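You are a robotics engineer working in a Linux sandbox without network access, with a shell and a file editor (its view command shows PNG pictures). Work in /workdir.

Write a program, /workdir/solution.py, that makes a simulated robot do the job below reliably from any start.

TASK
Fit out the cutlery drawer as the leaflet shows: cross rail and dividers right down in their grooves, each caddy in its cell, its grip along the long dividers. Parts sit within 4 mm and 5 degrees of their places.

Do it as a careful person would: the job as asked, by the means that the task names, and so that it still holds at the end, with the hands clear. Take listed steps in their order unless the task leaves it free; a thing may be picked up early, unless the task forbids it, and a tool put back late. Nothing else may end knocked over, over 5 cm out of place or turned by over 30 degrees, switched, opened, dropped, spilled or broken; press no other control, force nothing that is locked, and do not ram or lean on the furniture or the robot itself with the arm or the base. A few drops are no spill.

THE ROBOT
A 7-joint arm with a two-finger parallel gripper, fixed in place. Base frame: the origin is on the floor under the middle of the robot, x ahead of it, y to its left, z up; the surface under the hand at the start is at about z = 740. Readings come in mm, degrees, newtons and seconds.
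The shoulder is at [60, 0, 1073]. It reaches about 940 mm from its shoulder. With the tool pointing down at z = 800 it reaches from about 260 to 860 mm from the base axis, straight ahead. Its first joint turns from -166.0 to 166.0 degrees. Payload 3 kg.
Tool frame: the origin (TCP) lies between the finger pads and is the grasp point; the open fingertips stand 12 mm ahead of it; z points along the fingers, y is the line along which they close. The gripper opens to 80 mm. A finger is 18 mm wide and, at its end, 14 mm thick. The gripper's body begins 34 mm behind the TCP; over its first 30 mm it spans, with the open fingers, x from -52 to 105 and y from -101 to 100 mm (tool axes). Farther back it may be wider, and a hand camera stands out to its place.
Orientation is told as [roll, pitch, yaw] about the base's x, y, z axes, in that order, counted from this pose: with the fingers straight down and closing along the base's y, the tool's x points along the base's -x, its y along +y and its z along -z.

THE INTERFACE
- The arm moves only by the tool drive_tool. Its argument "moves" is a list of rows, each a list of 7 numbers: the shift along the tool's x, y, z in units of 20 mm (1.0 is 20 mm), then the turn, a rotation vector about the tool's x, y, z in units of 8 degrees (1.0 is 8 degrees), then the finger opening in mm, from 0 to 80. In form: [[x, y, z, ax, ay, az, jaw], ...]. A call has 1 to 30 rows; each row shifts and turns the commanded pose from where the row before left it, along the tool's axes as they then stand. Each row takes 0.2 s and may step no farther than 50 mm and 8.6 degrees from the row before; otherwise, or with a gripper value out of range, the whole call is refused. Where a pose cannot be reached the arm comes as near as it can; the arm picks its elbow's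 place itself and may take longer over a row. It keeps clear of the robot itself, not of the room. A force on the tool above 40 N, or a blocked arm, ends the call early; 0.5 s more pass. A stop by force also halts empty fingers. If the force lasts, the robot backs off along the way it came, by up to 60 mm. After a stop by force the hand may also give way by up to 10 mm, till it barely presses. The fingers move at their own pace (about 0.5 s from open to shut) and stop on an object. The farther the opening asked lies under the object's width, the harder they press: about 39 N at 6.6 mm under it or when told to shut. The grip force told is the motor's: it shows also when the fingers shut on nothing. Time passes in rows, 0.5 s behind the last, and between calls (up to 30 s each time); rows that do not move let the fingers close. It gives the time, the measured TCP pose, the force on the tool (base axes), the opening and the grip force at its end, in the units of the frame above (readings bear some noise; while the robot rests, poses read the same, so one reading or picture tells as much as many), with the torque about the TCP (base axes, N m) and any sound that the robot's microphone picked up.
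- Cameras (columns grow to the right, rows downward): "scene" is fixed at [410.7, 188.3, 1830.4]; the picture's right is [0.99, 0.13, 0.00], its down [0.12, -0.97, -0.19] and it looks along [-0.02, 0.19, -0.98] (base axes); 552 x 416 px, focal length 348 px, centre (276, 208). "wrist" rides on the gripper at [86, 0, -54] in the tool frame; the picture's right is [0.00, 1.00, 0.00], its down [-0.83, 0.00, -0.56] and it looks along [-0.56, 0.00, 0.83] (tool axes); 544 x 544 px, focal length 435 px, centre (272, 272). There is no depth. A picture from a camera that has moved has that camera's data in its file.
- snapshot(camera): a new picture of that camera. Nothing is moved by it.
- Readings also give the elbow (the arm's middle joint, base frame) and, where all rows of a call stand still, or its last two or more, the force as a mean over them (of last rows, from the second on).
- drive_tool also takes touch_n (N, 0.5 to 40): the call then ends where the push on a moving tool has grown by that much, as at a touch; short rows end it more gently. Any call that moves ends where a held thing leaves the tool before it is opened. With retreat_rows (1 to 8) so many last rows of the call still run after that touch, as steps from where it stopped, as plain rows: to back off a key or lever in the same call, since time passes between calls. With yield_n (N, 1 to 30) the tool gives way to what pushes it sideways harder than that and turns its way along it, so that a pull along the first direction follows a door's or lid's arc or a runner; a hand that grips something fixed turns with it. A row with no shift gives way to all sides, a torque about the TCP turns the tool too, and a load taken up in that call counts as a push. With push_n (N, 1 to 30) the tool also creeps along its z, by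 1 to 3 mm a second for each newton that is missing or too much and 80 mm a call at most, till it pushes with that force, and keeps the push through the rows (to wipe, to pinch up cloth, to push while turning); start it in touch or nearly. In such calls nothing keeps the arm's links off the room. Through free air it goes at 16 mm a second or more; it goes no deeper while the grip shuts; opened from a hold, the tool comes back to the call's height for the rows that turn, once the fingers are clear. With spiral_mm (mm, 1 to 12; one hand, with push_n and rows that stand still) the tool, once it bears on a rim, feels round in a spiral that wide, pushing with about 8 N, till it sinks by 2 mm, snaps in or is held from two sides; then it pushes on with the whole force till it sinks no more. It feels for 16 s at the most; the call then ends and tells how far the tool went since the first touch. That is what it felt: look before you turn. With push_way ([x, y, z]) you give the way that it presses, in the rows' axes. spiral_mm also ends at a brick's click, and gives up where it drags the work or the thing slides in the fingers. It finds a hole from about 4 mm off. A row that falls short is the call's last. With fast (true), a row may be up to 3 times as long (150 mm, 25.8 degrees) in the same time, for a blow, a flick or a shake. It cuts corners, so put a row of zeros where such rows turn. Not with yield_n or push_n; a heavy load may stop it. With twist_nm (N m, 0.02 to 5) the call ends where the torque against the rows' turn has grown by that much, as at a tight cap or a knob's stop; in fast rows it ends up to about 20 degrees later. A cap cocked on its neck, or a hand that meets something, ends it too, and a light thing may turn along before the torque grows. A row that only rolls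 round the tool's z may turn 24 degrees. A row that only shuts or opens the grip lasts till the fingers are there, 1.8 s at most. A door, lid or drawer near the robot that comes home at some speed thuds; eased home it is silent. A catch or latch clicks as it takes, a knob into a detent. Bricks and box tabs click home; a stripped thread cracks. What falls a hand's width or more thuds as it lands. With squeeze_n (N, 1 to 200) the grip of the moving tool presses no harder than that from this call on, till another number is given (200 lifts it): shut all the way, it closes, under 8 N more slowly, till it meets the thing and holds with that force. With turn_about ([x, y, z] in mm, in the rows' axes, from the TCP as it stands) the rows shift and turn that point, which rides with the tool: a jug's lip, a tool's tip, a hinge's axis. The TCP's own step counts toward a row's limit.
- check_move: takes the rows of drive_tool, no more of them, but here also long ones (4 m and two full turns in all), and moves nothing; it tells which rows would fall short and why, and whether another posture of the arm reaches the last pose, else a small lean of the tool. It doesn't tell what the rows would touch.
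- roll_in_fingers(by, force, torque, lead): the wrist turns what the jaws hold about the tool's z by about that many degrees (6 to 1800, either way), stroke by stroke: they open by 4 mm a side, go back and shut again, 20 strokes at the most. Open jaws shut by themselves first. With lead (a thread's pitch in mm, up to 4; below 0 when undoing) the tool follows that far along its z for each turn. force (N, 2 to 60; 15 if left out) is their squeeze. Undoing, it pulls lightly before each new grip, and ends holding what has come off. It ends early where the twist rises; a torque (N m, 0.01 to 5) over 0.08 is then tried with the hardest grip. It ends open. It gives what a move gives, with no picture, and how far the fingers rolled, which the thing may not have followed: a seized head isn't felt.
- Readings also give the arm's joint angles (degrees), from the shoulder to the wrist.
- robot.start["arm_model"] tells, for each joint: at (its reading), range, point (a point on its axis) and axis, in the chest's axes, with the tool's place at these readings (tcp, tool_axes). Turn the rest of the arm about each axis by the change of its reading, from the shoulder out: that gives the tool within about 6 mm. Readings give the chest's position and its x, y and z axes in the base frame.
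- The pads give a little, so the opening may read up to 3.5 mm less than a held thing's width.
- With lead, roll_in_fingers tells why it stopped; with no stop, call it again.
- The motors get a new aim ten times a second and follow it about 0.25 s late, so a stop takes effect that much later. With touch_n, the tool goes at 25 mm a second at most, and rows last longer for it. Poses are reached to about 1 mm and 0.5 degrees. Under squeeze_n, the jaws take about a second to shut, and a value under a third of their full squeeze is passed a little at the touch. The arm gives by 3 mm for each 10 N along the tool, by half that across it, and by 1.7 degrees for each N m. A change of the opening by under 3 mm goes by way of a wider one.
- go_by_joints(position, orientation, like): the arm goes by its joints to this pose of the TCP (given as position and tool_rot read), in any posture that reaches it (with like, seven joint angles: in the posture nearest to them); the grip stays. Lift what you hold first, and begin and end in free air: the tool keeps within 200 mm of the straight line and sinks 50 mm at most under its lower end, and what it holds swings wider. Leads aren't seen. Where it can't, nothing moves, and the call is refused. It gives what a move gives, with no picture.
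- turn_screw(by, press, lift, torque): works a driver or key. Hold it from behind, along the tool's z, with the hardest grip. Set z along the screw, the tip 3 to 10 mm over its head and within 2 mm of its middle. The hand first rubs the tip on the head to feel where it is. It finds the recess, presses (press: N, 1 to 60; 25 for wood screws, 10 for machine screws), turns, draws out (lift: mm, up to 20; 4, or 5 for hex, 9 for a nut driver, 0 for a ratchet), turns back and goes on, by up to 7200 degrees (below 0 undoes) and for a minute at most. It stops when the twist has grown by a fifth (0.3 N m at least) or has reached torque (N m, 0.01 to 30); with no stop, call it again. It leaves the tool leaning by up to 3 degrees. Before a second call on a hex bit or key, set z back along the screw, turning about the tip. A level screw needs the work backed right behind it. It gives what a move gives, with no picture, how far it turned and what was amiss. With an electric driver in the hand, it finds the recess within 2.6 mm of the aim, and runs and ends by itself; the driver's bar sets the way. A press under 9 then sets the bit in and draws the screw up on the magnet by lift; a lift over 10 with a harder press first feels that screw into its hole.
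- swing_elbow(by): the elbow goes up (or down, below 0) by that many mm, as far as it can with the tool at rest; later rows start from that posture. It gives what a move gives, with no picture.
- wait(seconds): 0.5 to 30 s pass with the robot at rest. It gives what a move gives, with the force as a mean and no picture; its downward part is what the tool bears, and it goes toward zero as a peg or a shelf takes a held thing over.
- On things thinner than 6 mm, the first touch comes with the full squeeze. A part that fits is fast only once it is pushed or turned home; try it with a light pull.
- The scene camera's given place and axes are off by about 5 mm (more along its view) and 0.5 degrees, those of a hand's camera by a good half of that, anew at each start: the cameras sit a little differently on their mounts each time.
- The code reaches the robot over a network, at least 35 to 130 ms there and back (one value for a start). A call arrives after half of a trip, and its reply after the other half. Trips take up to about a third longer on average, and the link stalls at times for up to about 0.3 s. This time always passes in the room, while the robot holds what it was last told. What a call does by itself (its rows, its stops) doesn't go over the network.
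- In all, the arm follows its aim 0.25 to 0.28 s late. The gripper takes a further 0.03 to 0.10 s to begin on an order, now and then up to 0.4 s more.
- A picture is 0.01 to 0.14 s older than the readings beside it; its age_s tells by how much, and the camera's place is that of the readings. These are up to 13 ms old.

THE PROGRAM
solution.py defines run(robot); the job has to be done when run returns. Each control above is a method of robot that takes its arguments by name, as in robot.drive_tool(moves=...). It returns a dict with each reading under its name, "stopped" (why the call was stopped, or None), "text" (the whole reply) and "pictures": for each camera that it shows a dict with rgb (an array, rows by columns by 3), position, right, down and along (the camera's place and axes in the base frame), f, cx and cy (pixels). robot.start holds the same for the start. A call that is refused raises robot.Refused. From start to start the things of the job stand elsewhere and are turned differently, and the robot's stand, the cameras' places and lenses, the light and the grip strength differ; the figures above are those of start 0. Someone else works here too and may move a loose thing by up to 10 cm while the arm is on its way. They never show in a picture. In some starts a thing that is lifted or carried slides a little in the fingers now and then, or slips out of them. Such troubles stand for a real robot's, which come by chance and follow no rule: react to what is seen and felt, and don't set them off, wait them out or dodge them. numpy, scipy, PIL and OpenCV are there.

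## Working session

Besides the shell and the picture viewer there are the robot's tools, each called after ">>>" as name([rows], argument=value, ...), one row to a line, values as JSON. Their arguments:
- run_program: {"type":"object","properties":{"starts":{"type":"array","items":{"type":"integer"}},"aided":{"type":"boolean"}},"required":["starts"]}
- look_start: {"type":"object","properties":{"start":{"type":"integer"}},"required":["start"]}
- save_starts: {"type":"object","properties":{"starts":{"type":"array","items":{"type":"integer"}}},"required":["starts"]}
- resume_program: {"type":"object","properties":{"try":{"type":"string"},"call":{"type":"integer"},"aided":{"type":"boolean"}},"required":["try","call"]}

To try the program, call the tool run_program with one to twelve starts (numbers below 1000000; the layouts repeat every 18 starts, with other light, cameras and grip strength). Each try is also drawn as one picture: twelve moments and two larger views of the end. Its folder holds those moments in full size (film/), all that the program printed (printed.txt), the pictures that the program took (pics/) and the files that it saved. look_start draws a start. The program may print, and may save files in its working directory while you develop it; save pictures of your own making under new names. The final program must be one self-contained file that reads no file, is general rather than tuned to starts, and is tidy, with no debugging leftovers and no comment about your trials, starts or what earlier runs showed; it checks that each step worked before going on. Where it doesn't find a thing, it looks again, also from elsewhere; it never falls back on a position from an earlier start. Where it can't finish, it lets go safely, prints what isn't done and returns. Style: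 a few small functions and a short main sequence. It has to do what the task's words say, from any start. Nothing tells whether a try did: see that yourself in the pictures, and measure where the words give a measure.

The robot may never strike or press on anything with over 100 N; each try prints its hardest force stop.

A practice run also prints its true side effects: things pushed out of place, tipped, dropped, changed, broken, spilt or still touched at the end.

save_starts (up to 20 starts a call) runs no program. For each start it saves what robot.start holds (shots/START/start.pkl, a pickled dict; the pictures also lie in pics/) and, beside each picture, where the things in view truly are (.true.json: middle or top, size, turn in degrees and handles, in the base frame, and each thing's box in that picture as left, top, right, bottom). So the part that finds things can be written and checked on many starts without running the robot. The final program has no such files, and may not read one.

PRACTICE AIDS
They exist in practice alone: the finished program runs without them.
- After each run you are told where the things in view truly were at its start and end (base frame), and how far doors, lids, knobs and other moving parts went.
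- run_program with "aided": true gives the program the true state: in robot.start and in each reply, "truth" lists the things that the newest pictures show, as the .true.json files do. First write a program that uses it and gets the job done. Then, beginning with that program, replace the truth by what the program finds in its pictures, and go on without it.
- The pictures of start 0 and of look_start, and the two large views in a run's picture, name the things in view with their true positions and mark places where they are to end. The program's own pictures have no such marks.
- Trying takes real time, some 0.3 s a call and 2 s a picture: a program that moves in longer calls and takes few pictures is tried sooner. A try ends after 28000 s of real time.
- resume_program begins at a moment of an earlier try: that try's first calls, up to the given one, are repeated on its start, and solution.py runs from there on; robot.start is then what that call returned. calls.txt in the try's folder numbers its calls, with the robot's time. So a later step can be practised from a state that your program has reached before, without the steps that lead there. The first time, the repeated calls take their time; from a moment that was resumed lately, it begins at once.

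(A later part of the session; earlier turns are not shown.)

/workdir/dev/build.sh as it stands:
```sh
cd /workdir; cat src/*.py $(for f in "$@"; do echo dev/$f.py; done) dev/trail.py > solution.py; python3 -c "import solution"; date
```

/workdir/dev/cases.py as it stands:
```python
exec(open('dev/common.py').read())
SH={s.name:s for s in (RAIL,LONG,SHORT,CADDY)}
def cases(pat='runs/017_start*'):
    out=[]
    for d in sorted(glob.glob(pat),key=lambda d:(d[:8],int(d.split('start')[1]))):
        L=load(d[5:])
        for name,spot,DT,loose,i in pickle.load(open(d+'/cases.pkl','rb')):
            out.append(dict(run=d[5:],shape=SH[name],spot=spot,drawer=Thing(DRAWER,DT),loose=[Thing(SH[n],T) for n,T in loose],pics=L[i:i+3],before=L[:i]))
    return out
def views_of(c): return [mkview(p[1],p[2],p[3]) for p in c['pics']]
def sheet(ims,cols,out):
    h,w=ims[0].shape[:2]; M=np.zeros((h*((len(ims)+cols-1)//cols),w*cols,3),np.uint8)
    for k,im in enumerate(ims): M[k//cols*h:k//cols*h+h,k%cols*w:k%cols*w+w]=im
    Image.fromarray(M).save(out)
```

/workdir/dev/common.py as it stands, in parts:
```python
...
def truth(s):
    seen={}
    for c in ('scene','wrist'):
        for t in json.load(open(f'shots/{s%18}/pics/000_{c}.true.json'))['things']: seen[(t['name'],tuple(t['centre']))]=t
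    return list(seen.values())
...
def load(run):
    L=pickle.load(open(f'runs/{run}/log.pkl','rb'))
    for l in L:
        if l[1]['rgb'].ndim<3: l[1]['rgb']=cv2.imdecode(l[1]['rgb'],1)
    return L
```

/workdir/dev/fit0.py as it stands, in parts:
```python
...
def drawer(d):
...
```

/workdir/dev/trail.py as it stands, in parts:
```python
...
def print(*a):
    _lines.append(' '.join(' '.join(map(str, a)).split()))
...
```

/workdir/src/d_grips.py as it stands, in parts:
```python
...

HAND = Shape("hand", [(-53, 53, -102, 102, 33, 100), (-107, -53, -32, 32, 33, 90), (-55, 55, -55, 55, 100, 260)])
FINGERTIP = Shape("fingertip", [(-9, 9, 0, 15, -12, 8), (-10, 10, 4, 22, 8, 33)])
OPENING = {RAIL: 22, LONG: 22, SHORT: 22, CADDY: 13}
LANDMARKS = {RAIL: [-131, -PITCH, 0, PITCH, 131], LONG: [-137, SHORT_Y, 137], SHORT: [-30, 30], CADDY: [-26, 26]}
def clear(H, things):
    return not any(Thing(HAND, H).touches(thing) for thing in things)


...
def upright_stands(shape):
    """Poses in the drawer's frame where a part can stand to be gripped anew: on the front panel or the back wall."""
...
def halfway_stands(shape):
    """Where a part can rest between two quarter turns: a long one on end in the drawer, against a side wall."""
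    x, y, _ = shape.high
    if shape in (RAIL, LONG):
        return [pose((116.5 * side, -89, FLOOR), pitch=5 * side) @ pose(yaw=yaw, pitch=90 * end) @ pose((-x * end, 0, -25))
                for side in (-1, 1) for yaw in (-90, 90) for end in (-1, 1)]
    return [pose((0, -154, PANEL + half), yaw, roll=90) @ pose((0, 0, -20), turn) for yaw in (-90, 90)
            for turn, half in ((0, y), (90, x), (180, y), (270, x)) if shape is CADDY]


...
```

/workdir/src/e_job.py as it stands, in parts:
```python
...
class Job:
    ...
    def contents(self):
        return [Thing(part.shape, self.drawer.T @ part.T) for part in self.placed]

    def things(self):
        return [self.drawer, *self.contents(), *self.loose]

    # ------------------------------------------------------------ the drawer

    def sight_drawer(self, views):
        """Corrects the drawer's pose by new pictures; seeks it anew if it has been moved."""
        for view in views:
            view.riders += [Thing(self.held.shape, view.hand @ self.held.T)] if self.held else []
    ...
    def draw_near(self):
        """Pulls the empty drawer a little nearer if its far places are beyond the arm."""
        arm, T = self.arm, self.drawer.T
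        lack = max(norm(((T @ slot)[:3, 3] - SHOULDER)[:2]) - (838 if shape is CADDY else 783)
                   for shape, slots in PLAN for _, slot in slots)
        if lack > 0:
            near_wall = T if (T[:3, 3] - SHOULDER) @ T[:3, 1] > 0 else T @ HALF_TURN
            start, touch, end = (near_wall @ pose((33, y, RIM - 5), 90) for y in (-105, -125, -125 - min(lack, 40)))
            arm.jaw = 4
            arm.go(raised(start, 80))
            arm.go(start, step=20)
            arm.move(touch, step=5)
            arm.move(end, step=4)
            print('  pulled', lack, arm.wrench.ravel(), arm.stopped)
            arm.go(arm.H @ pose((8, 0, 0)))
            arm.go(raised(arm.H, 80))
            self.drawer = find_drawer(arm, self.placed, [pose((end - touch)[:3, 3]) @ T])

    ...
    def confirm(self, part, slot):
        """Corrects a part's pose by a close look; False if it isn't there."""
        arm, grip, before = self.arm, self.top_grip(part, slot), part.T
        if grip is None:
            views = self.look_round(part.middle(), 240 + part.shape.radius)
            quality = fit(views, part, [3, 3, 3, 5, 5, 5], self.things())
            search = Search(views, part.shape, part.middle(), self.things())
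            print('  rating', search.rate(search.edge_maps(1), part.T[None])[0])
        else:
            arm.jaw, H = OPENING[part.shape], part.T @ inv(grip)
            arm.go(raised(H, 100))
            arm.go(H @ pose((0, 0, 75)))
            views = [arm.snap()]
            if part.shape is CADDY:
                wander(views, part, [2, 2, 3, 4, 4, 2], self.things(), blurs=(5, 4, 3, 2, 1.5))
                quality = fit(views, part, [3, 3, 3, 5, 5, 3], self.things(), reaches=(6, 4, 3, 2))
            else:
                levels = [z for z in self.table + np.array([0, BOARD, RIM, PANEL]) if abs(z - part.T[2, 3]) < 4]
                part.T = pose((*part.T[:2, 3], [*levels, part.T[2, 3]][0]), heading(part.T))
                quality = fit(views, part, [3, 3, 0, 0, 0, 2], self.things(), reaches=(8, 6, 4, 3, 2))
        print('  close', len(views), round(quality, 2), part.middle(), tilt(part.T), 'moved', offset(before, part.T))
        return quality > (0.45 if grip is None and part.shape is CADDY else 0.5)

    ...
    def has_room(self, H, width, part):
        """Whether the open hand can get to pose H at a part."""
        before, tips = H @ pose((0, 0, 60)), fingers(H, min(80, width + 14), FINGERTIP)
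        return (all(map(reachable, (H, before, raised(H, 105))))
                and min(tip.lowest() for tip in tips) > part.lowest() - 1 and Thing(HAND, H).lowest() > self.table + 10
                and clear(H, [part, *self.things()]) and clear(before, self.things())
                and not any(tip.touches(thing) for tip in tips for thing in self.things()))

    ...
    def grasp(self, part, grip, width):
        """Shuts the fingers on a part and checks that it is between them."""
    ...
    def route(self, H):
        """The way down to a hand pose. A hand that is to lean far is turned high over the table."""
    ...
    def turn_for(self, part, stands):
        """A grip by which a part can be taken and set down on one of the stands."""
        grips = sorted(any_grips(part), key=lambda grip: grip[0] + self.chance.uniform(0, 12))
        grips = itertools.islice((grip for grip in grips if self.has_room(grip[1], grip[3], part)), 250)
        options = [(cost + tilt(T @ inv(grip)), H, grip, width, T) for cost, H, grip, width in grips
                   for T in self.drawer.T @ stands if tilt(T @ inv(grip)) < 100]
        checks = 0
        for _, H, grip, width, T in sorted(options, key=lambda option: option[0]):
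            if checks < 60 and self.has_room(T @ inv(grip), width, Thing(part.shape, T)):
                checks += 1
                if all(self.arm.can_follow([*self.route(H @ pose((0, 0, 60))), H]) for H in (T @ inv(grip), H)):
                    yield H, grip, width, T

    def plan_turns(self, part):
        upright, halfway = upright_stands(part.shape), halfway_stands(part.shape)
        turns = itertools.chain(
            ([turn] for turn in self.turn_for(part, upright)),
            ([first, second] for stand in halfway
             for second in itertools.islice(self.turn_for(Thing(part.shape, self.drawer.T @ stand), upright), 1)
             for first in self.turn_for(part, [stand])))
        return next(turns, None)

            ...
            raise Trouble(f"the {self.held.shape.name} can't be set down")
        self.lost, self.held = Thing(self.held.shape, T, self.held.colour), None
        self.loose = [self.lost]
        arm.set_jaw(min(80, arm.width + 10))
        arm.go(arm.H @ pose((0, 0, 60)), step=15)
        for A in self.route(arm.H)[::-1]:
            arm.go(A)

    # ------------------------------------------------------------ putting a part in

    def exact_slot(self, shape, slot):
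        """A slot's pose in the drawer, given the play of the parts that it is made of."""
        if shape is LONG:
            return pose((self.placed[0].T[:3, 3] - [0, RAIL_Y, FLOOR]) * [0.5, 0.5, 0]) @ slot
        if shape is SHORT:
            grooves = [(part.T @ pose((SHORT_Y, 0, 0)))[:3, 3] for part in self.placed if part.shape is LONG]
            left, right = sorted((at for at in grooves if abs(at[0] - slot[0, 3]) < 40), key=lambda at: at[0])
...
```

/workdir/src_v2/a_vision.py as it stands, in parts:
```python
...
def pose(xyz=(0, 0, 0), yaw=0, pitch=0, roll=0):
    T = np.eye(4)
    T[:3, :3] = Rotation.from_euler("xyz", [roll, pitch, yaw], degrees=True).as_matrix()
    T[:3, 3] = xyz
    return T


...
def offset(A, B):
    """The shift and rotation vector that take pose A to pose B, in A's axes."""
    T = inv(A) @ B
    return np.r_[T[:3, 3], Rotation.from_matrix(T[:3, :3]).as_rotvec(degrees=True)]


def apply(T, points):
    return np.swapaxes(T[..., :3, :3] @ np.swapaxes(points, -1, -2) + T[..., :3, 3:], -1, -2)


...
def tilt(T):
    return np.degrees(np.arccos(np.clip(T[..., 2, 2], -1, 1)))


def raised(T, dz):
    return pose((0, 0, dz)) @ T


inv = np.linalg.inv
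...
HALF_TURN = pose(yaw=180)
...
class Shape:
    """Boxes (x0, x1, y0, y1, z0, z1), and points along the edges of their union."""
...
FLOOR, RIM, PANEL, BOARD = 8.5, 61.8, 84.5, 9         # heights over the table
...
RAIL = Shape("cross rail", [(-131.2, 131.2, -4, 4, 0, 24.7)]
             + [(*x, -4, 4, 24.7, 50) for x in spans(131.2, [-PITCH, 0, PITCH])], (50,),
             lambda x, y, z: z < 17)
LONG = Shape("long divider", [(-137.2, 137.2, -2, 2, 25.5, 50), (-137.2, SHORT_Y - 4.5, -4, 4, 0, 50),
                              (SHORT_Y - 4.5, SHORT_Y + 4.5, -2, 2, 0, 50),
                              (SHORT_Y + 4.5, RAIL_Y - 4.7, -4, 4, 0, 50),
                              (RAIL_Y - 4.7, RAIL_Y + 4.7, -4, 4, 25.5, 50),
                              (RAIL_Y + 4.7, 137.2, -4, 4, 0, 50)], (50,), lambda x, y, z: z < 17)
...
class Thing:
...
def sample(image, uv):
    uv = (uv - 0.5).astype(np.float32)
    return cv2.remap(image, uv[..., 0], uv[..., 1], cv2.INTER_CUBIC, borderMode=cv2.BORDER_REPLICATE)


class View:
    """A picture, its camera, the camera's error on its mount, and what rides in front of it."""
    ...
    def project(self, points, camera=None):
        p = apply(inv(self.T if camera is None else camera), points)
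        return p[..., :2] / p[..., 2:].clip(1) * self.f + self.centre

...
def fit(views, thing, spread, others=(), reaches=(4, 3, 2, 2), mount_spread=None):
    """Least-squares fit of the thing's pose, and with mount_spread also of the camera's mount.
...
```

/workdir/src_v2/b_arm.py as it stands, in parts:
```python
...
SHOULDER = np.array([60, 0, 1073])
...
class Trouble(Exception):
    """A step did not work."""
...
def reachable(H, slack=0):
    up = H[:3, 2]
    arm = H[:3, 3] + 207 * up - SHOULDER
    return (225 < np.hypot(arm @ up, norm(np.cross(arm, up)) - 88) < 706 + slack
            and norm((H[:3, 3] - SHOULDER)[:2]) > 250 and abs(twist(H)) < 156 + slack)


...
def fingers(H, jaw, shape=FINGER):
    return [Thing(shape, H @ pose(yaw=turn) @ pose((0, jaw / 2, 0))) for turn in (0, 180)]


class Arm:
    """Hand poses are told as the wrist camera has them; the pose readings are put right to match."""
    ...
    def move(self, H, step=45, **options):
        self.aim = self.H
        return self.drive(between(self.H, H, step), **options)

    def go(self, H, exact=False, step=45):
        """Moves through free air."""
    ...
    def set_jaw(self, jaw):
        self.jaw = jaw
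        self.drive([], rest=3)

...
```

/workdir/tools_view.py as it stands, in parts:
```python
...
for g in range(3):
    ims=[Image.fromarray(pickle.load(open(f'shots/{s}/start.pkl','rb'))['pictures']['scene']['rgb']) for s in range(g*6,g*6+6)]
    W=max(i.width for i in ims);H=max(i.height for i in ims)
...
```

View /tmp/a.png

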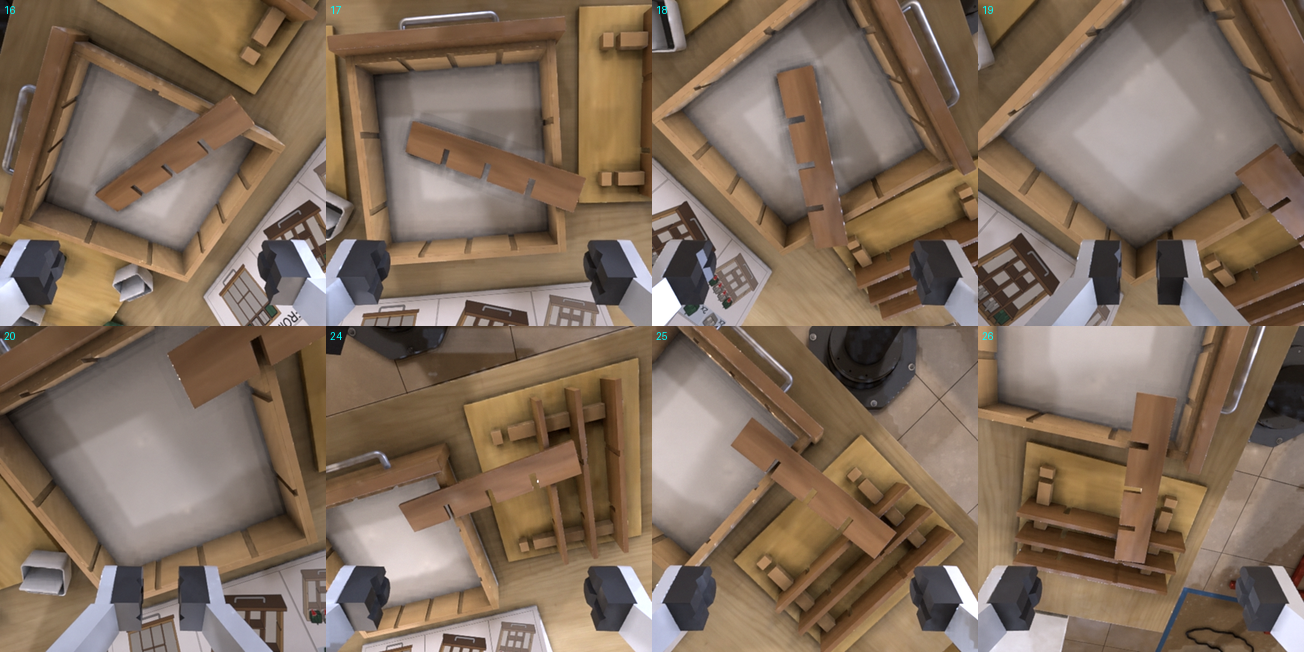

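```bash
cd /workdir; cat > dev/probe.py <<'EOF'


def _probe_run(robot):
    job = Job(Arm(robot)); arm = job.arm; D = job.drawer.T
    arm.jaw = 0
    for yaw, ds in ((90, (14, 18, 22, 26, 30, 35, 42, 50, 56)), (-90, (18, 22, 26, 32, 40, 55, 70, 85, 100, 110)), (0, (30, 60, 80, 90, 97, 104)), (180, (60, 90, 97, 104))):
        out = []
        for k, d in enumerate(ds):
            H = D @ pose((0, -146 + d, 24), yaw)
            if not reachable(H): out.append((d, 'x')); continue
            if k == 0: arm.go(raised(H, 150))
            arm.go(raised(H, 36), exact=True)
            arm.move(H, step=2, touch_n=3)
            at = inv(D) @ arm.H
            out.append((round(at[1, 3] + 146, 1), round(PANEL - at[2, 3], 1), 'hit' if arm.stopped else '-'))
            arm.go(raised(H, 36))
        arm.go(raised(arm.H, 120))
        builtins.print(yaw, ' '.join(' '.join(map(str, o)) + ';' for o in out))
run = _probe_run
EOF
sh dev/build.sh probe
```

```text
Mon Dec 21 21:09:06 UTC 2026
```

>>> run_program(starts=[0], aided=true)

```text
start 0: the program ran to its end; ended at 29 s after 13 calls; force stops 1, the hardest at 40 N; side effects: none; picture: runs/024_start0/film.png
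truly, at the start (base frame, mm): cutlery drawer box middle [462.0, 476.0, 782.0], turned -45.0 degrees; notched cross rail middle [290.0, 646.0, 774.0], turned 53.0 degrees; long divider middle [170.0, 736.0, 774.0], turned 53.0 degrees; long divider middle [210.0, 706.0, 774.0], turned 53.0 degrees; long divider middle [250.0, 676.0, 774.0], turned 53.0 degrees; short divider middle [555.0, 204.0, 774.0], turned 44.0 degrees; short divider middle [611.0, 146.0, 774.0], turned 44.0 degrees; green caddy middle [669.0, 338.0, 775.0], turned 175.0 degrees; white caddy middle [726.0, 196.0, 775.0], turned 82.0 degrees; white caddy middle [760.0, 450.0, 766.0], turned -161.0 degrees; green caddy middle [829.0, 388.0, 766.0], turned -144.0 degrees; cutlery drawer parts board middle [659.0, 248.0, 752.0], turned -46.0 degrees
truly, at the end (base frame, mm): cutlery drawer box middle [462.0, 476.0, 782.0], turned -45.0 degrees; notched cross rail middle [290.0, 646.0, 774.0], turned 53.0 degrees; long divider middle [170.0, 736.0, 774.0], turned 53.0 degrees; long divider middle [210.0, 706.0, 774.0], turned 53.0 degrees; long divider middle [250.0, 676.0, 774.0], turned 53.0 degrees; short divider middle [555.0, 204.0, 774.0], turned 44.0 degrees; short divider middle [611.0, 146.0, 774.0], turned 44.0 degrees; green caddy middle [669.0, 338.0, 775.0], turned 175.0 degrees; white caddy middle [726.0, 196.0, 775.0], turned 82.0 degrees; white caddy middle [760.0, 450.0, 766.0], turned -161.0 degrees; green caddy middle [829.0, 388.0, 766.0], turned -144.0 degrees; cutlery drawer parts board middle [659.0, 248.0, 752.0], turned -46.0 degrees; cutlery drawer parts board middle [230.0, 691.0, 752.0], turned -37.0 degrees
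GAVE UP the arm was stopped: stopped in row 5: the force on the tool passed its limit at 40 N (the readings are from after the stop); the commanded pose is now the measured one
0 seated; []
```

```bash
cd /workdir; sed -i 's/(14, 18, 22, 26, 30, 35, 42, 50, 56)/(25, 28, 31, 35, 42, 50, 56)/; s/(18, 22, 26, 32, 40, 55, 70, 85, 100, 110)/(25, 28, 32, 40, 55, 70, 85, 100, 110)/; s/(30, 60, 80, 90, 97, 104)/(40, 60, 80, 90, 97, 104)/' dev/probe.py; sh dev/build.sh probe
```

```text
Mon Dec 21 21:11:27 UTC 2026
```

>>> run_program(starts=[0], aided=true)

```text
start 0: the program ran to its end; ended at 227 s after 110 calls; force stops 0; side effects: none; picture: runs/025_start0/film.png
truly, at the start (base frame, mm): cutlery drawer box middle [462.0, 476.0, 782.0], turned -45.0 degrees; notched cross rail middle [290.0, 646.0, 774.0], turned 53.0 degrees; long divider middle [170.0, 736.0, 774.0], turned 53.0 degrees; long divider middle [210.0, 706.0, 774.0], turned 53.0 degrees; long divider middle [250.0, 676.0, 774.0], turned 53.0 degrees; short divider middle [555.0, 204.0, 774.0], turned 44.0 degrees; short divider middle [611.0, 146.0, 774.0], turned 44.0 degrees; green caddy middle [669.0, 338.0, 775.0], turned 175.0 degrees; white caddy middle [726.0, 196.0, 775.0], turned 82.0 degrees; white caddy middle [760.0, 450.0, 766.0], turned -161.0 degrees; green caddy middle [829.0, 388.0, 766.0], turned -144.0 degrees; cutlery drawer parts board middle [659.0, 248.0, 752.0], turned -46.0 degrees
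truly, at the end (base frame, mm): cutlery drawer box middle [462.0, 476.0, 782.0], turned -45.0 degrees; notched cross rail middle [290.0, 646.0, 774.0], turned 53.0 degrees; long divider middle [170.0, 736.0, 774.0], turned 53.0 degrees; long divider middle [210.0, 706.0, 774.0], turned 53.0 degrees; long divider middle [250.0, 676.0, 774.0], turned 53.0 degrees; short divider middle [555.0, 204.0, 774.0], turned 44.0 degrees; short divider middle [611.0, 146.0, 774.0], turned 44.0 degrees; green caddy middle [669.0, 338.0, 775.0], turned 175.0 degrees; white caddy middle [726.0, 196.0, 775.0], turned 82.0 degrees; white caddy middle [760.0, 450.0, 766.0], turned -161.0 degrees; green caddy middle [829.0, 388.0, 766.0], turned -144.0 degrees; cutlery drawer parts board middle [659.0, 248.0, 752.0], turned -46.0 degrees; cutlery drawer parts board middle [230.0, 691.0, 752.0], turned -37.0 degrees; cutlery drawer leaflet middle [672.0, 762.0, 873.0], turned -50.0 degrees
90 25.2 56.8 hit; 28.1 58.8 hit; 31.4 59.7 -; 35.0 60.8 -; 42.5 60.8 -; 50.6 59.9 -; 56.9 60.5 -;
-90 26.7 44.4 hit; 28.4 44.3 hit; 32.6 44.4 hit; 40.1 44.4 hit; 54.4 61.3 -; 71.0 61.0 -; 84.8 59.6 -; 98.9 60.6 -; 109.9 60.8 -;
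0 40.2 33.4 hit; 60.2 33.6 hit; 79.4 34.0 hit; 90.0 33.6 hit; 97.8 40.0 hit; 104.0 57.6 hit;
180 59.9 34.0 hit; 90.1 34.0 hit; 97.8 39.6 hit; 104.0 57.5 hit;
0 seated; []
```

```bash
cd /workdir; ls runs/025_start0/film; python3 -c "
from PIL import Image
import glob
fs=sorted(glob.glob('runs/025_start0/film/*.png'))
ims=[Image.open(f) for f in fs];print(ims[0].size)
w,h=ims[0].size
M=Image.new('RGB',(2*w,h))
for k,i in enumerate((3,7)): M.paste(ims[i],(k*w,0))
M.save('/tmp/a.png')"
```

```text
00_0s.png
01_14s.png
02_28s.png
03_48s.png
04_70s.png
05_88s.png
06_109s.png
07_122s.png
08_145s.png
09_171s.png
10_195s.png
11_227s.png
(640, 400)
```

View /tmp/a.png

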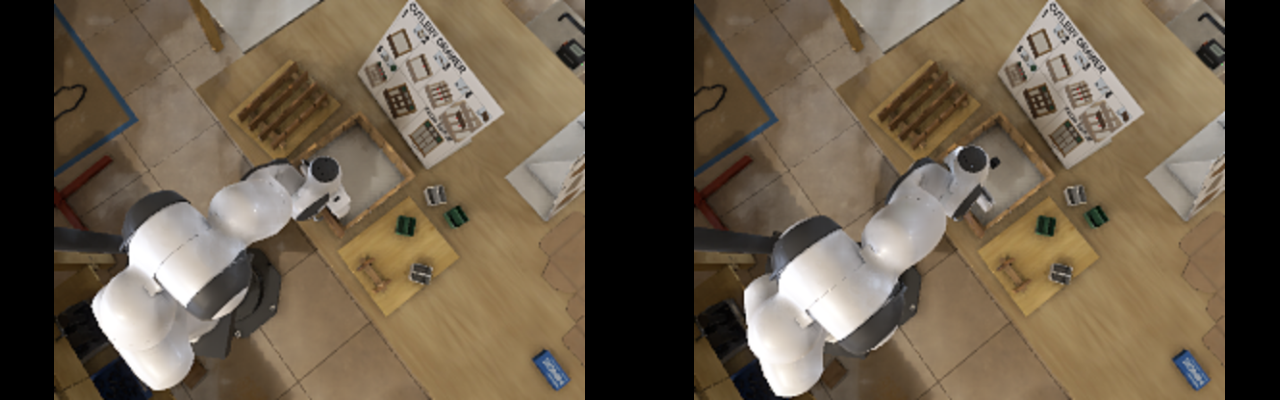

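```bash
cd /workdir; cat > dev/probe.py <<'EOF'


def _probe_run(robot):
    job = Job(Arm(robot)); arm = job.arm; D = job.drawer.T
    arm.jaw = 0
    sets = [(90, [(0, -146 + d, 24) for d in (62, 68, 74, 86, 100, 108)]),
            (90, [(147 + s, -155 + 86, 30) for s in (12, 20, 30, 45)]),
            (-90, [(147 + s, -155 + 42, 30) for s in (12, 20, 30, 45)]),
            (90, [(0, 134.2 - d, 21.5) for d in (12, 15, 18, 22, 26, 46, 52)]),
            (-90, [(0, 134.2 - d, 21.5) for d in (12, 15, 18, 22)])]
    for yaw, ps in sets:
        out = []
        for k, p in enumerate(ps):
            H = D @ pose(p, yaw)
            if not reachable(H): out.append((p, 'x')); continue
            if k == 0: arm.go(raised(H, 150))
            arm.go(raised(H, 36), exact=True)
            arm.move(H, step=2, touch_n=3)
            at = inv(D) @ arm.H
            out.append((*at[:3, 3].round(1), 'hit' if arm.stopped else '-'))
            arm.go(raised(H, 36))
        arm.go(raised(arm.H, 120))
        builtins.print(yaw, ' '.join(' '.join(map(str, o)) + ';' for o in out))
run = _probe_run
EOF
sh dev/build.sh probe; python3 - <<'EOF'
import json,glob,numpy as np
for s in range(18):
    T={}
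    for f in glob.glob(f'/workdir/shots/{s}/pics/*.true.json'):
        j=json.load(open(f))
        for t in (j if isinstance(j,list) else j.get('things',j)):
            T[t['name']]=t
    if s==0: print(T.get('cutlery drawer leaflet'))
    l,d=T.get('cutlery drawer leaflet'),T.get('cutlery drawer box')
    if l and d:
        k=[k for k in d if 'turn' in k][0]
        a=np.radians(d[k]);v=np.array(l['middle'])-d['middle']
        print(s,round(v[0]*np.cos(a)+v[1]*np.sin(a)),round(-v[0]*np.sin(a)+v[1]*np.cos(a)),l['middle'][2],l[k]-d[k],l['size'])
EOF
```

```text
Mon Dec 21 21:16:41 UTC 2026
None
```

>>> run_program(starts=[0], aided=true)

```text
start 0: the program ran to its end; ended at 239 s after 108 calls; force stops 0; side effects: none; picture: runs/026_start0/film.png
truly, at the start (base frame, mm): cutlery drawer box middle [462.0, 476.0, 782.0], turned -45.0 degrees; notched cross rail middle [290.0, 646.0, 774.0], turned 53.0 degrees; long divider middle [170.0, 736.0, 774.0], turned 53.0 degrees; long divider middle [210.0, 706.0, 774.0], turned 53.0 degrees; long divider middle [250.0, 676.0, 774.0], turned 53.0 degrees; short divider middle [555.0, 204.0, 774.0], turned 44.0 degrees; short divider middle [611.0, 146.0, 774.0], turned 44.0 degrees; green caddy middle [669.0, 338.0, 775.0], turned 175.0 degrees; white caddy middle [726.0, 196.0, 775.0], turned 82.0 degrees; white caddy middle [760.0, 450.0, 766.0], turned -161.0 degrees; green caddy middle [829.0, 388.0, 766.0], turned -144.0 degrees; cutlery drawer parts board middle [659.0, 248.0, 752.0], turned -46.0 degrees
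truly, at the end (base frame, mm): cutlery drawer box middle [462.0, 476.0, 782.0], turned -45.0 degrees; notched cross rail middle [290.0, 646.0, 774.0], turned 53.0 degrees; long divider middle [170.0, 736.0, 774.0], turned 53.0 degrees; long divider middle [210.0, 706.0, 774.0], turned 53.0 degrees; long divider middle [250.0, 676.0, 774.0], turned 53.0 degrees; short divider middle [555.0, 204.0, 774.0], turned 44.0 degrees; short divider middle [611.0, 146.0, 774.0], turned 44.0 degrees; green caddy middle [669.0, 338.0, 775.0], turned 175.0 degrees; white caddy middle [726.0, 196.0, 775.0], turned 82.0 degrees; white caddy middle [760.0, 450.0, 766.0], turned -161.0 degrees; green caddy middle [829.0, 388.0, 766.0], turned -144.0 degrees; cutlery drawer leaflet middle [672.0, 762.0, 873.0], turned -50.0 degrees; cutlery drawer parts board middle [659.0, 248.0, 752.0], turned -46.0 degrees; cutlery drawer parts board middle [230.0, 691.0, 752.0], turned -37.0 degrees
90 0.1 -84.3 25.7 hit; 0.1 -78.3 29.6 hit; 0.3 -72.5 33.6 hit; -0.9 -60.1 36.0 hit; -0.0 -45.1 27.4 hit; -0.7 -38.4 23.8 -;
90 158.7 -68.8 49.0 hit; 167.4 -68.6 30.1 -; 177.0 -68.9 30.3 -; 191.4 -68.7 30.0 -;
-90 160.5 -111.9 46.4 hit; 166.4 -113.9 30.0 -; 177.0 -113.2 30.2 -; 192.4 -113.2 30.3 -;
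90 -0.0 121.9 28.0 hit; -0.7 119.5 27.9 hit; -0.5 115.2 22.1 -; 0.0 112.7 21.0 -; 0.3 109.1 22.3 -; -0.2 88.6 20.7 -; 0.2 82.1 21.5 -;
-90 0.2 122.8 27.8 hit; -0.1 119.3 27.7 hit; -0.5 115.7 23.6 hit; -0.2 112.5 21.6 -;
0 seated; []
```

```bash
cd /workdir; ls shots | head -30 | tr '\n' ' '; ls shots/0 shots/0/pics; grep -l leaflet shots/*/pics/*.true.json shots/*/*.true.json 2>/dev/null | wc -l; cat dev/t_plan.py dev/common.py | head -80
```

```text
0 1 10 11 12 13 14 15 16 17 2 3 4 5 6 7 8 9 shots/0:
pics
start.pkl

shots/0/pics:
000_scene.json
000_scene.png
000_scene.true.json
000_wrist.json
000_wrist.png
000_wrist.true.json
0
exec(open('dev/cases.py').read())
import multiprocessing as mp
class Stub:
    def can_follow(s,p): return all(map(reachable,p))
def job_for(DT,loose,placed=()):
    j=Job.__new__(Job); j.arm=Stub(); j.drawer=Thing(DRAWER,DT); j.table=DT[2,3]; j.placed=list(placed); j.loose=loose; j.chance=np.random.default_rng(0); j.held=j.lost=None
    return j
def all_cases():
    out=[]
    for k in (0,6,9,12,15,18,21,29,32,8,10,19,22,25):
        run,name,DT,F=pickle.load(open(f'dev/case{k}.pkl','rb'))
        F=[Thing(SH[n],T,c) for n,T,c,ok in F if ok]; out.append((k,DT,F[-1],F[:-1]))
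    return out+pickle.load(open('dev/more_cases.pkl','rb')) if glob.glob('dev/more_cases.pkl') else out
def one(i):
    k,DT,part,loose=all_cases()[i]
    if not isinstance(part,Thing): part,loose=Thing(SH[part[0]],part[1]),[Thing(SH[n],T) for n,T in loose]
    t0=time.time(); placed=[]
    for sh,slots in PLAN:
        if sh is part.shape: break
        placed+=[Thing(sh,T) for _,T in slots]
    j=job_for(DT,loose,placed if k not in (8,22,25) and part.shape is not LONG else []); slot=dict(PLAN)[part.shape][0][1]
    rel=inv(DT)@Thing(part.shape,part.T).T; head='%s %s at %s tilt %d slope %d hd %d:'%(k,part.shape.name[:2],apply(inv(DT),part.middle()[None])[0].astype(int),tilt(part.T),np.degrees(np.arcsin(part.T[2,0])),heading(rel))
    if j.top_grip(part,slot) is not None: return head+' top grip'
    turns=j.plan_turns(part)
    return head+(' NONE' if not turns else ' '.join('[w%d %d>%d to %s]'%(w,tilt(H),tilt(T@inv(g)),(inv(DT)@T)[:3,3].astype(int)) for H,g,w,T in turns))+' %.0fs'%(time.time()-t0)
if __name__=='__main__':
  with mp.Pool(2) as P:
    for r in P.imap(one,[int(a) for a in sys.argv[1:]] or range(len(all_cases()))): print(r,flush=True)
import sys,time,pickle,json,glob
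src=''.join(open(f).read() for f in sorted(glob.glob('src/*.py')))
exec(compile(src,'solution','exec'))
np.set_printoptions(suppress=True,linewidth=220,precision=1)
def mkview(pic,width,mount):
    view=View(pic,mount);view.hand=view.stated@inv(CAMERA)
    view.riders=[Thing(FINGER,view.hand@pose(yaw=t)@pose((0,width/2,0))) for t in (0,180)]
    return view
def truth(s):
    seen={}
    for c in ('scene','wrist'):
        for t in json.load(open(f'shots/{s%18}/pics/000_{c}.true.json'))['things']: seen[(t['name'],tuple(t['centre']))]=t
    return list(seen.values())
from PIL import Image
def draw(view,things,sc=2):
    im=cv2.resize(np.clip(view.rgb*(120/view.rgb.mean()),0,255).astype(np.uint8),None,fx=sc,fy=sc,interpolation=cv2.INTER_CUBIC)
    for th in things:
        a,uv,n,w=view.trace(th,[t for t in things if t is not th],2)
        p=view.project(apply(th.T,a));e=((p-uv)*n).sum(1)
        for (u,v),e,w in zip(p,e,w): cv2.circle(im,(int(u*sc),int(v*sc)),1,(0,0,255) if w==0 else (0,255,0) if abs(e)<.9 else (255,0,0),-1)
    return im
def load(run):
    L=pickle.load(open(f'runs/{run}/log.pkl','rb'))
    for l in L:
        if l[1]['rgb'].ndim<3: l[1]['rgb']=cv2.imdecode(l[1]['rgb'],1)
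    return L
```

```bash
cd /workdir; cat > dev/leaf.py <<'EOF'
exec(open('dev/common.py').read())
import re
best={}
for f in sorted(glob.glob('runs/*/log.pkl')):
    s=int(re.search(r'start(\d+)',f).group(1))%18
    try: L=pickle.load(open(f,'rb'))
    except Exception: continue
    if len(L)>=6 and len(L[0])>=4: best[s]=f.split('/')[1]
print(sorted(best))
tiles=[]
for s in range(18):
    st=pickle.load(open(f'shots/{s}/start.pkl','rb')); v=View(st['pictures']['scene'])
    d=[t for t in truth(s) if t['name']=='cutlery drawer box'][0]
    if s==0: print(d)
    k=[k for k in d if 'turn' in k or 'yaw' in k][0]
    D=pose((*d['centre'][:2],740),d[k])@pose((0,9,0))
    P=D@pose((0,342,133),roll=48)
    u,w=np.meshgrid(np.arange(-300,300,2.),np.arange(260,-240,-2.))
    im=sample(v.rgb,v.project(apply(P,np.dstack([u,w,0*u]))))
    im=np.clip(im*120/im.mean(),0,255).astype('uint8');cv2.putText(im,str(s),(4,16),0,.6,(0,255,255),2);tiles.append(im)
Image.fromarray(np.vstack([np.hstack(tiles[i:i+6]) for i in (0,6,12)])).save('/tmp/a.png')
EOF
python3 dev/leaf.py
```

```text
[0, 1, 2, 3, 4, 5, 6, 7, 8, 9, 10, 11, 12, 13, 14, 15, 16, 17]
{'name': 'cutlery drawer box', 'centre': [462.0, 476.0, 782.0], 'size': [296.0, 342.0, 85.0], 'yaw': -45.0, 'tilt': 0, 'foot_top_z': [740.0, 825.0], 'box': [224, 0, 544, 408]}
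```

View /tmp/a.png

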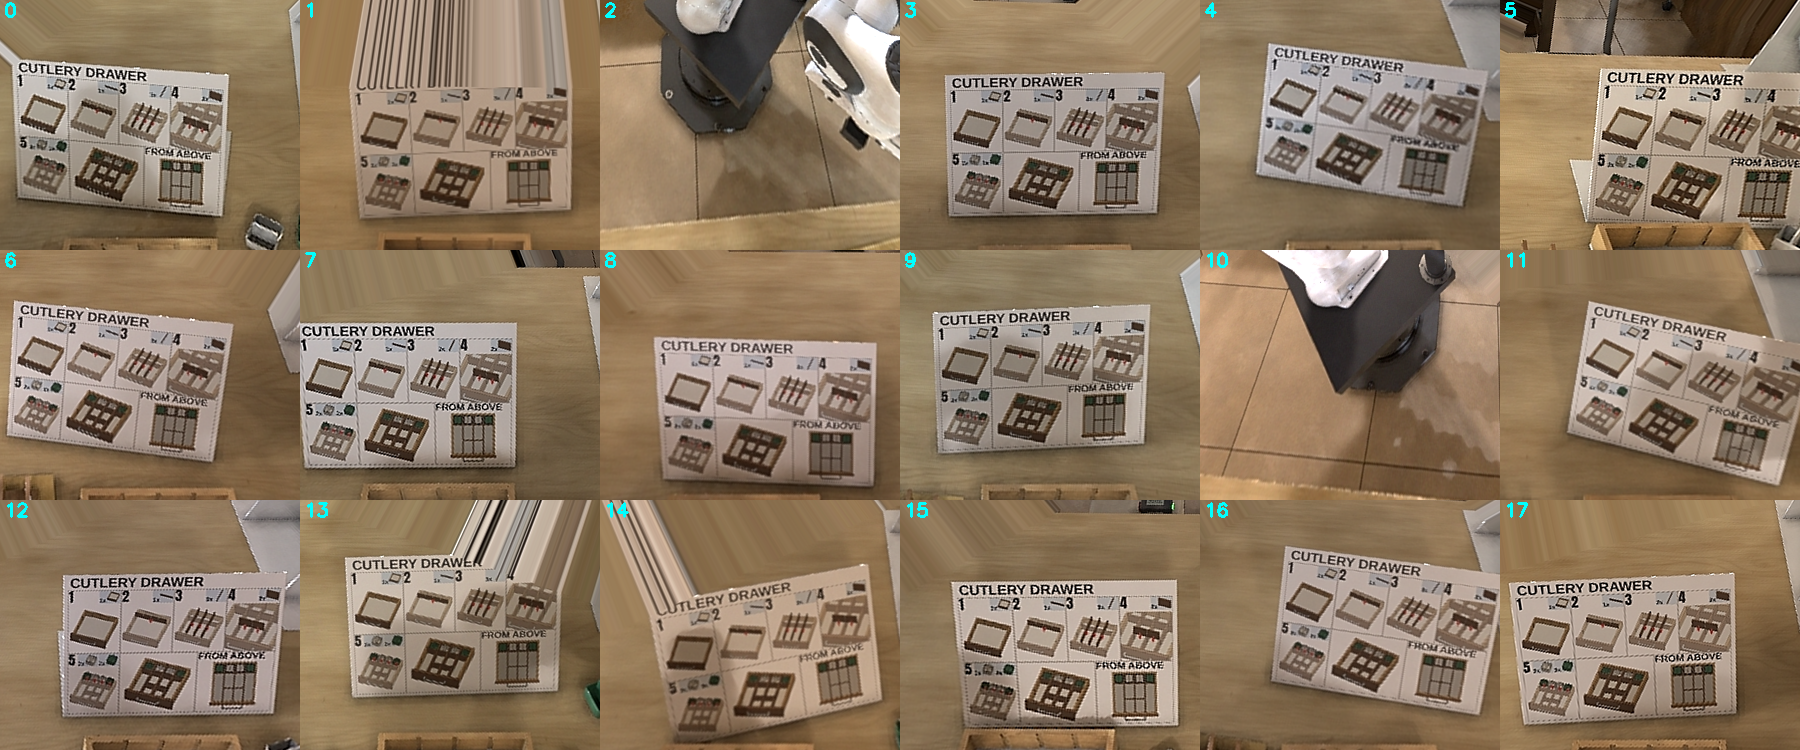

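```bash
cd /workdir; sed -i 's/^for s in range(18):/for s in (2,10):/; s/pose((0,9,0))$/HALF_TURN/; s/roll=48/roll=60/; s/np.vstack(.*)).save/np.hstack(tiles)).save/; s/-300,300,2\./-300,300,1./; s/260,-240,-2\./260,-240,-1./' dev/leaf.py; python3 dev/leaf.py >/dev/null
```

```text
(no output)
```

View /tmp/a.png

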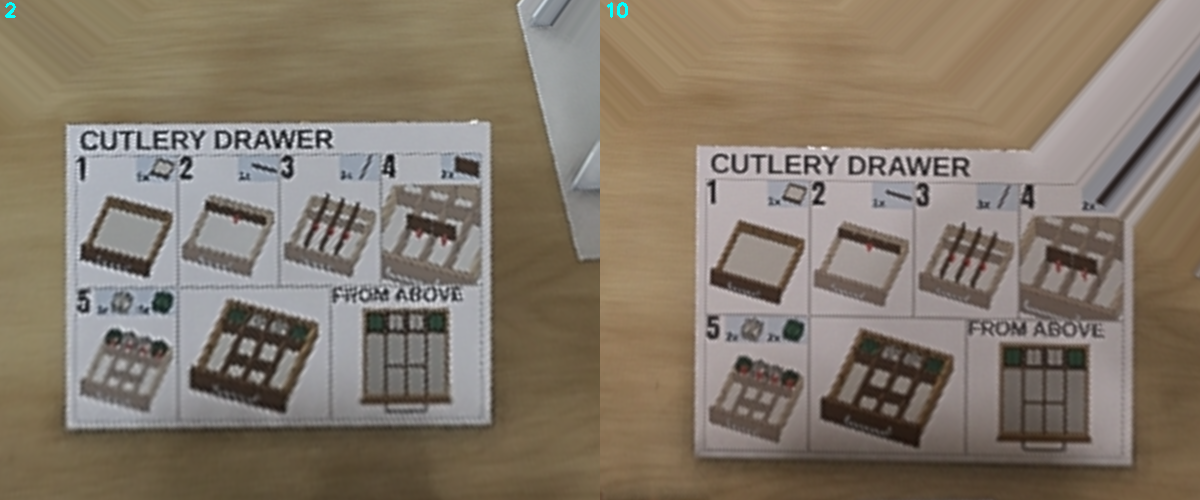

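```bash
cd /workdir; cp -r src src_v3; python3 - <<'EOF'
import re
def sub(f,a,b):
    s=open(f).read(); assert s.count(a)==1,(f,a,s.count(a)); open(f,'w').write(s.replace(a,b))
g='src/d_grips.py'; j='src/e_job.py'
sub(g,'''HAND = Shape("hand", [(-53, 53, -102, 102, 33, 100), (-107, -53, -32, 32, 33, 90), (-55, 55, -55, 55, 100, 260)])
FINGERTIP = Shape("fingertip", [(-9, 9, 0, 15, -12, 8), (-10, 10, 4, 22, 8, 33)])
''','''HAND = Shape("hand", [(-20, 20, -96, 96, 33, 40), (-27, 27, -104, 104, 40, 56), (-34, 34, -106, 106, 56, 100),
                      (-107, 55, -22, 22, 42, 100), (-55, 55, -55, 55, 100, 260)])
FINGERTIP = Shape("fingertip", [(-9, 9, 0, 15, -12, 8), (-10, 10, 3, 25, 8, 33)])
LEAFLET = Shape("leaflet", [(-300, 300, 0, 60, 0, 310)])
''')
sub(g,'''        return [pose((116.5 * side, -89, FLOOR), pitch=5 * side)''','''        return [pose((121.4 * side, -89, FLOOR), pitch=3 * side)''')
sub(j,'''    def things(self):
        return [self.drawer, *self.contents(), *self.loose]
''','''    def things(self):
        return [self.drawer, *self.contents(), *self.loose]

    def facing(self):
        """The drawer's pose, turned so that its y points away from the robot."""
        T = self.drawer.T
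        return T if (T[:3, 3] - SHOULDER) @ T[:3, 1] > 0 else T @ HALF_TURN
''')
sub(j,'''            near_wall = T if (T[:3, 3] - SHOULDER) @ T[:3, 1] > 0 else T @ HALF_TURN
            start, touch, end = (near_wall @''','''            start, touch, end = (self.facing() @''')
sub(j,'''        before, tips = H @ pose((0, 0, 60)), fingers(H, min(80, width + 14), FINGERTIP)
''','''        before, tips = H @ pose((0, 0, 60)), fingers(H, min(80, width + 14), FINGERTIP)
        leaflet = Thing(LEAFLET, self.facing() @ pose((0, 230, 0), roll=-28))
''')
sub(j,'''clear(before, self.things())''','''clear(before, [leaflet, *self.things()])''')
s=open(j).read()
a=s.index('    def plan_turns'); b=s.index('    # ------------------------------------------------------------ putting a part in')
s=s[:a]+'''    def next_turn(self, part):
        """A turn that stands a part upright or, failing that, leaves it where a second turn can."""
        upright = upright_stands(part.shape)
        halfway = (stand for stand in halfway_stands(part.shape)
                   if self.turn_for(Thing(part.shape, self.drawer.T @ stand), upright))
        turns = (self.turn_for(part, stands) for stands in itertools.chain([upright], ([stand] for stand in halfway)))
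        return next(filter(None, turns), None)

    def restand(self, part):
        """Takes a part that is awry or far off, and stands it on the drawer."""
        turn = self.next_turn(part)
        if not turn:
            raise Trouble(f"the {part.shape.name} is out of reach")
        H, grip, width, T = turn
        print('  turn', width, tilt(H), tilt(T @ inv(grip)), offset(np.eye(4), inv(grip)), offset(self.drawer.T, T))
        self.arm.jaw = min(80, width + 14)
        for A in (*self.route(H @ pose((0, 0, 60))), H @ pose((0, 0, 60)), H @ pose((0, 0, 25))):
            self.arm.go(A)
        self.arm.move(H, step=2.5, touch_n=5)
        self.grasp(part, grip, width)
        for A in self.route(H)[::-1]:
            self.arm.go(A, step=25)
        self.set_down(T)

    def set_down(self, T):
        """Sets the held part down at pose T, pressing it lightly onto what bears it, and draws the hand back."""
        arm, shape = self.arm, self.held.shape
        on_end = shape in (RAIL, LONG) and abs(T[2, 0]) > 0.9
        to_wall = on_end * np.sign((inv(self.drawer.T) @ T)[0, 3]) * self.drawer.T[:3, 0]
        H = pose(-6 * to_wall) @ T @ inv(self.held.T)
        for A in self.route(H):
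            arm.go(A, step=25)
        arm.go(raised(H, 30), exact=True, step=25)
        borne = not arm.move(raised(H, -15), step=2, touch_n=5)
        print('  set down', offset(H, arm.H), arm.wrench.ravel())
        if not borne or arm.H[2, 3] > H[2, 3] + 11:
            raise Trouble(f"the {shape.name} can't be set down")
        if on_end:
            arm.move(raised(arm.H, 4))
            arm.move(pose(14 * to_wall) @ arm.H, step=0.7, touch_n=1.5)
            print('  wall', offset(H, arm.H), arm.wrench.ravel())
            arm.move(raised(arm.H, -8), step=1, touch_n=4)
        self.lost, self.held = Thing(shape, T, self.held.colour), None
        self.loose = [self.lost]
        arm.set_jaw(min(80, arm.width + 10))
        arm.go(arm.H @ pose((0, 0, 60)), step=15)
        for A in self.route(arm.H)[::-1]:
            arm.go(A)

'''+s[b:]
s=s.replace('''                    yield H, grip, width, T
''','''                    return H, grip, width, T
        return None
''').replace('''"""A grip by which a part can be taken and set down on one of the stands."""''','''"""How a part can be taken and set down on one of the stands: the hand's pose, the grip, its width, the stand."""''')
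s=s.replace("quality = fit(views, part, [3, 3, 3, 5, 5, 5], self.things())","quality = fit(views, part, [3, 3, 3, 5, 5, 5], self.things(), reaches=(8, 6, 4, 3, 2, 2))")
open(j,'w').write(s)
sub('dev/t_plan.py',"turns=j.plan_turns(part)","t=j.next_turn(part); turns=t and [t]")
EOF
OMP_NUM_THREADS=1 timeout 560 python3 dev/t_plan.py
```

```text
0 cr at [-193  -14   13] tilt 90 slope 0 hd -82: NONE 50s
6 cr at [ 45 -23  44] tilt 97 slope 13 hd -27:[w50 10>67 to [-128 -114  139]] 8s
9 cr at [-24  -6  62] tilt 13 slope 13 hd 165:[w8 13>0 to [   0 -154   84]] 2s
12 lo at [-354  -52   28] tilt 90 slope 0 hd 88: NONE 50s
15 lo at [-76  -5  61] tilt 11 slope -11 hd 87:[w8 11>0 to [   0 -154   84]] 3s
18 cr at [-73  42  47] tilt 101 slope 13 hd 128:[w50 13>67 to [-128 -113  139]] 10s
21 lo at [-152   -3   24] tilt 0 slope 0 hd 88: NONE 52s
29 lo at [-24   0  87] tilt 0 slope 0 hd 90: top grip
32 cr at [-162  -19   55] tilt 68 slope 11 hd -62:[w50 22>73 to [-128 -114  139]] 11s
8 ca at [-60 -53  35] tilt 95 slope 84 hd -58:[w55 15>80 to [ -99 -153   84]] 2s
10 sh at [216  -9  12] tilt 90 slope 0 hd -133:[w60 20>70 to [ -99 -154  134]] 2s
19 sh at [195 -73   4] tilt 90 slope 0 hd -72:[w60 30>60 to [-100 -153  134]] 2s
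22 sh at [ 171 -114   10] tilt 102 slope 1 hd -83:[w60 37>40 to [-100 -153   84]] 2s
25 sh at [ 85 -25  12] tilt 90 slope 0 hd 151: NONE 2s
019_start2 cr at [208  37  25] tilt 119 slope 0 hd -80: NONE 35s
019_start15 sh at [  94 -214    3] tilt 90 slope 0 hd 35: NONE 1s
```

```bash
cd /workdir; python3 - <<'EOF'
def sub(f,a,b):
    s=open(f).read(); assert s.count(a)==1,(f,a,s.count(a)); open(f,'w').write(s.replace(a,b))
j='src/e_job.py'
sub(j,'''        if not turn:
            raise Trouble''','''        if not turn:
            self.lost = None
            raise Trouble''')
EOF
sh dev/build.sh drop tg
```

```text
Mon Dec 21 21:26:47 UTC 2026
```

>>> run_program(starts=[3,12], aided=true)

```text
start 3: the program ran to its end; ended at 313 s after 152 calls; force stops 0; side effects: none; picture: runs/027_start3/film.png
truly, at the start (base frame, mm): cutlery drawer box middle [389.0, 428.0, 782.0], turned -43.0 degrees; notched cross rail middle [195.0, 564.0, 774.0], turned 45.0 degrees; long divider middle [89.0, 671.0, 774.0], turned 45.0 degrees; long divider middle [124.0, 636.0, 774.0], turned 45.0 degrees; long divider middle [160.0, 600.0, 774.0], turned 45.0 degrees; short divider middle [488.0, 141.0, 774.0], turned 45.0 degrees; short divider middle [544.0, 85.0, 774.0], turned 45.0 degrees; green caddy middle [528.0, 212.0, 775.0], turned 123.0 degrees; white caddy middle [651.0, 102.0, 775.0], turned 126.0 degrees; white caddy middle [614.0, 355.0, 775.0], turned 14.0 degrees; green caddy middle [769.0, 245.0, 772.0], turned -152.0 degrees; cutlery drawer parts board middle [142.0, 618.0, 752.0], turned -45.0 degrees
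truly, at the end (base frame, mm): cutlery drawer box middle [389.0, 428.0, 782.0], turned -43.0 degrees; notched cross rail middle [451.0, 497.0, 773.0], turned -43.0 degrees; long divider middle [89.0, 671.0, 774.0], turned 45.0 degrees; long divider middle [124.0, 636.0, 774.0], turned 45.0 degrees; long divider middle [160.0, 600.0, 774.0], turned 45.0 degrees; short divider middle [488.0, 141.0, 774.0], turned 45.0 degrees; short divider middle [544.0, 85.0, 774.0], turned 45.0 degrees; green caddy middle [528.0, 212.0, 775.0], turned 123.0 degrees; white caddy middle [651.0, 102.0, 775.0], turned 126.0 degrees; white caddy middle [614.0, 355.0, 775.0], turned 14.0 degrees; green caddy middle [769.0, 245.0, 772.0], turned -152.0 degrees; cutlery drawer parts board middle [142.0, 618.0, 752.0], turned -45.0 degrees; cutlery drawer leaflet middle [631.0, 681.0, 873.0], turned -42.0 degrees; cutlery drawer parts board middle [590.0, 187.0, 752.0], turned -45.0 degrees
drop 0 7 12
1 seated; ['test drop']

start 12: the program ran to its end; ended at 278 s after 151 calls; force stops 0; side effects: none; picture: runs/027_start12/film.png
truly, at the start (base frame, mm): cutlery drawer box middle [388.0, 425.0, 782.0], turned -46.0 degrees; notched cross rail middle [210.0, 564.0, 774.0], turned 46.0 degrees; long divider middle [103.0, 669.0, 774.0], turned 46.0 degrees; long divider middle [138.0, 634.0, 774.0], turned 46.0 degrees; long divider middle [174.0, 599.0, 774.0], turned 46.0 degrees; short divider middle [478.0, 138.0, 774.0], turned 45.0 degrees; short divider middle [534.0, 82.0, 774.0], turned 45.0 degrees; green caddy middle [541.0, 200.0, 775.0], turned -7.0 degrees; white caddy middle [610.0, 123.0, 775.0], turned -158.0 degrees; white caddy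 middle [651.0, 357.0, 771.0], turned 61.0 degrees; green caddy middle [752.0, 235.0, 774.0], turned 161.0 degrees; cutlery drawer parts board middle [156.0, 617.0, 752.0], turned -44.0 degrees
truly, at the end (base frame, mm): cutlery drawer box middle [388.0, 425.0, 782.0], turned -46.0 degrees; notched cross rail middle [455.0, 489.0, 773.0], turned 134.0 degrees; long divider middle [103.0, 669.0, 774.0], turned 46.0 degrees; long divider middle [138.0, 634.0, 774.0], turned 46.0 degrees; long divider middle [406.0, 442.0, 773.0], turned 44.0 degrees; short divider middle [478.0, 138.0, 774.0], turned 45.0 degrees; short divider middle [534.0, 82.0, 774.0], turned 45.0 degrees; green caddy middle [541.0, 200.0, 775.0], turned -7.0 degrees; white caddy middle [610.0, 123.0, 775.0], turned -158.0 degrees; white caddy middle [651.0, 357.0, 771.0], turned 61.0 degrees; green caddy middle [752.0, 235.0, 774.0], turned 161.0 degrees; cutlery drawer parts board middle [156.0, 616.0, 752.0], turned -44.0 degrees; cutlery drawer leaflet middle [647.0, 628.0, 873.0], turned -45.0 degrees; cutlery drawer parts board middle [581.0, 184.0, 752.0], turned -45.0 degrees
drop 1 3 9
2 seated; ['test drop']
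```

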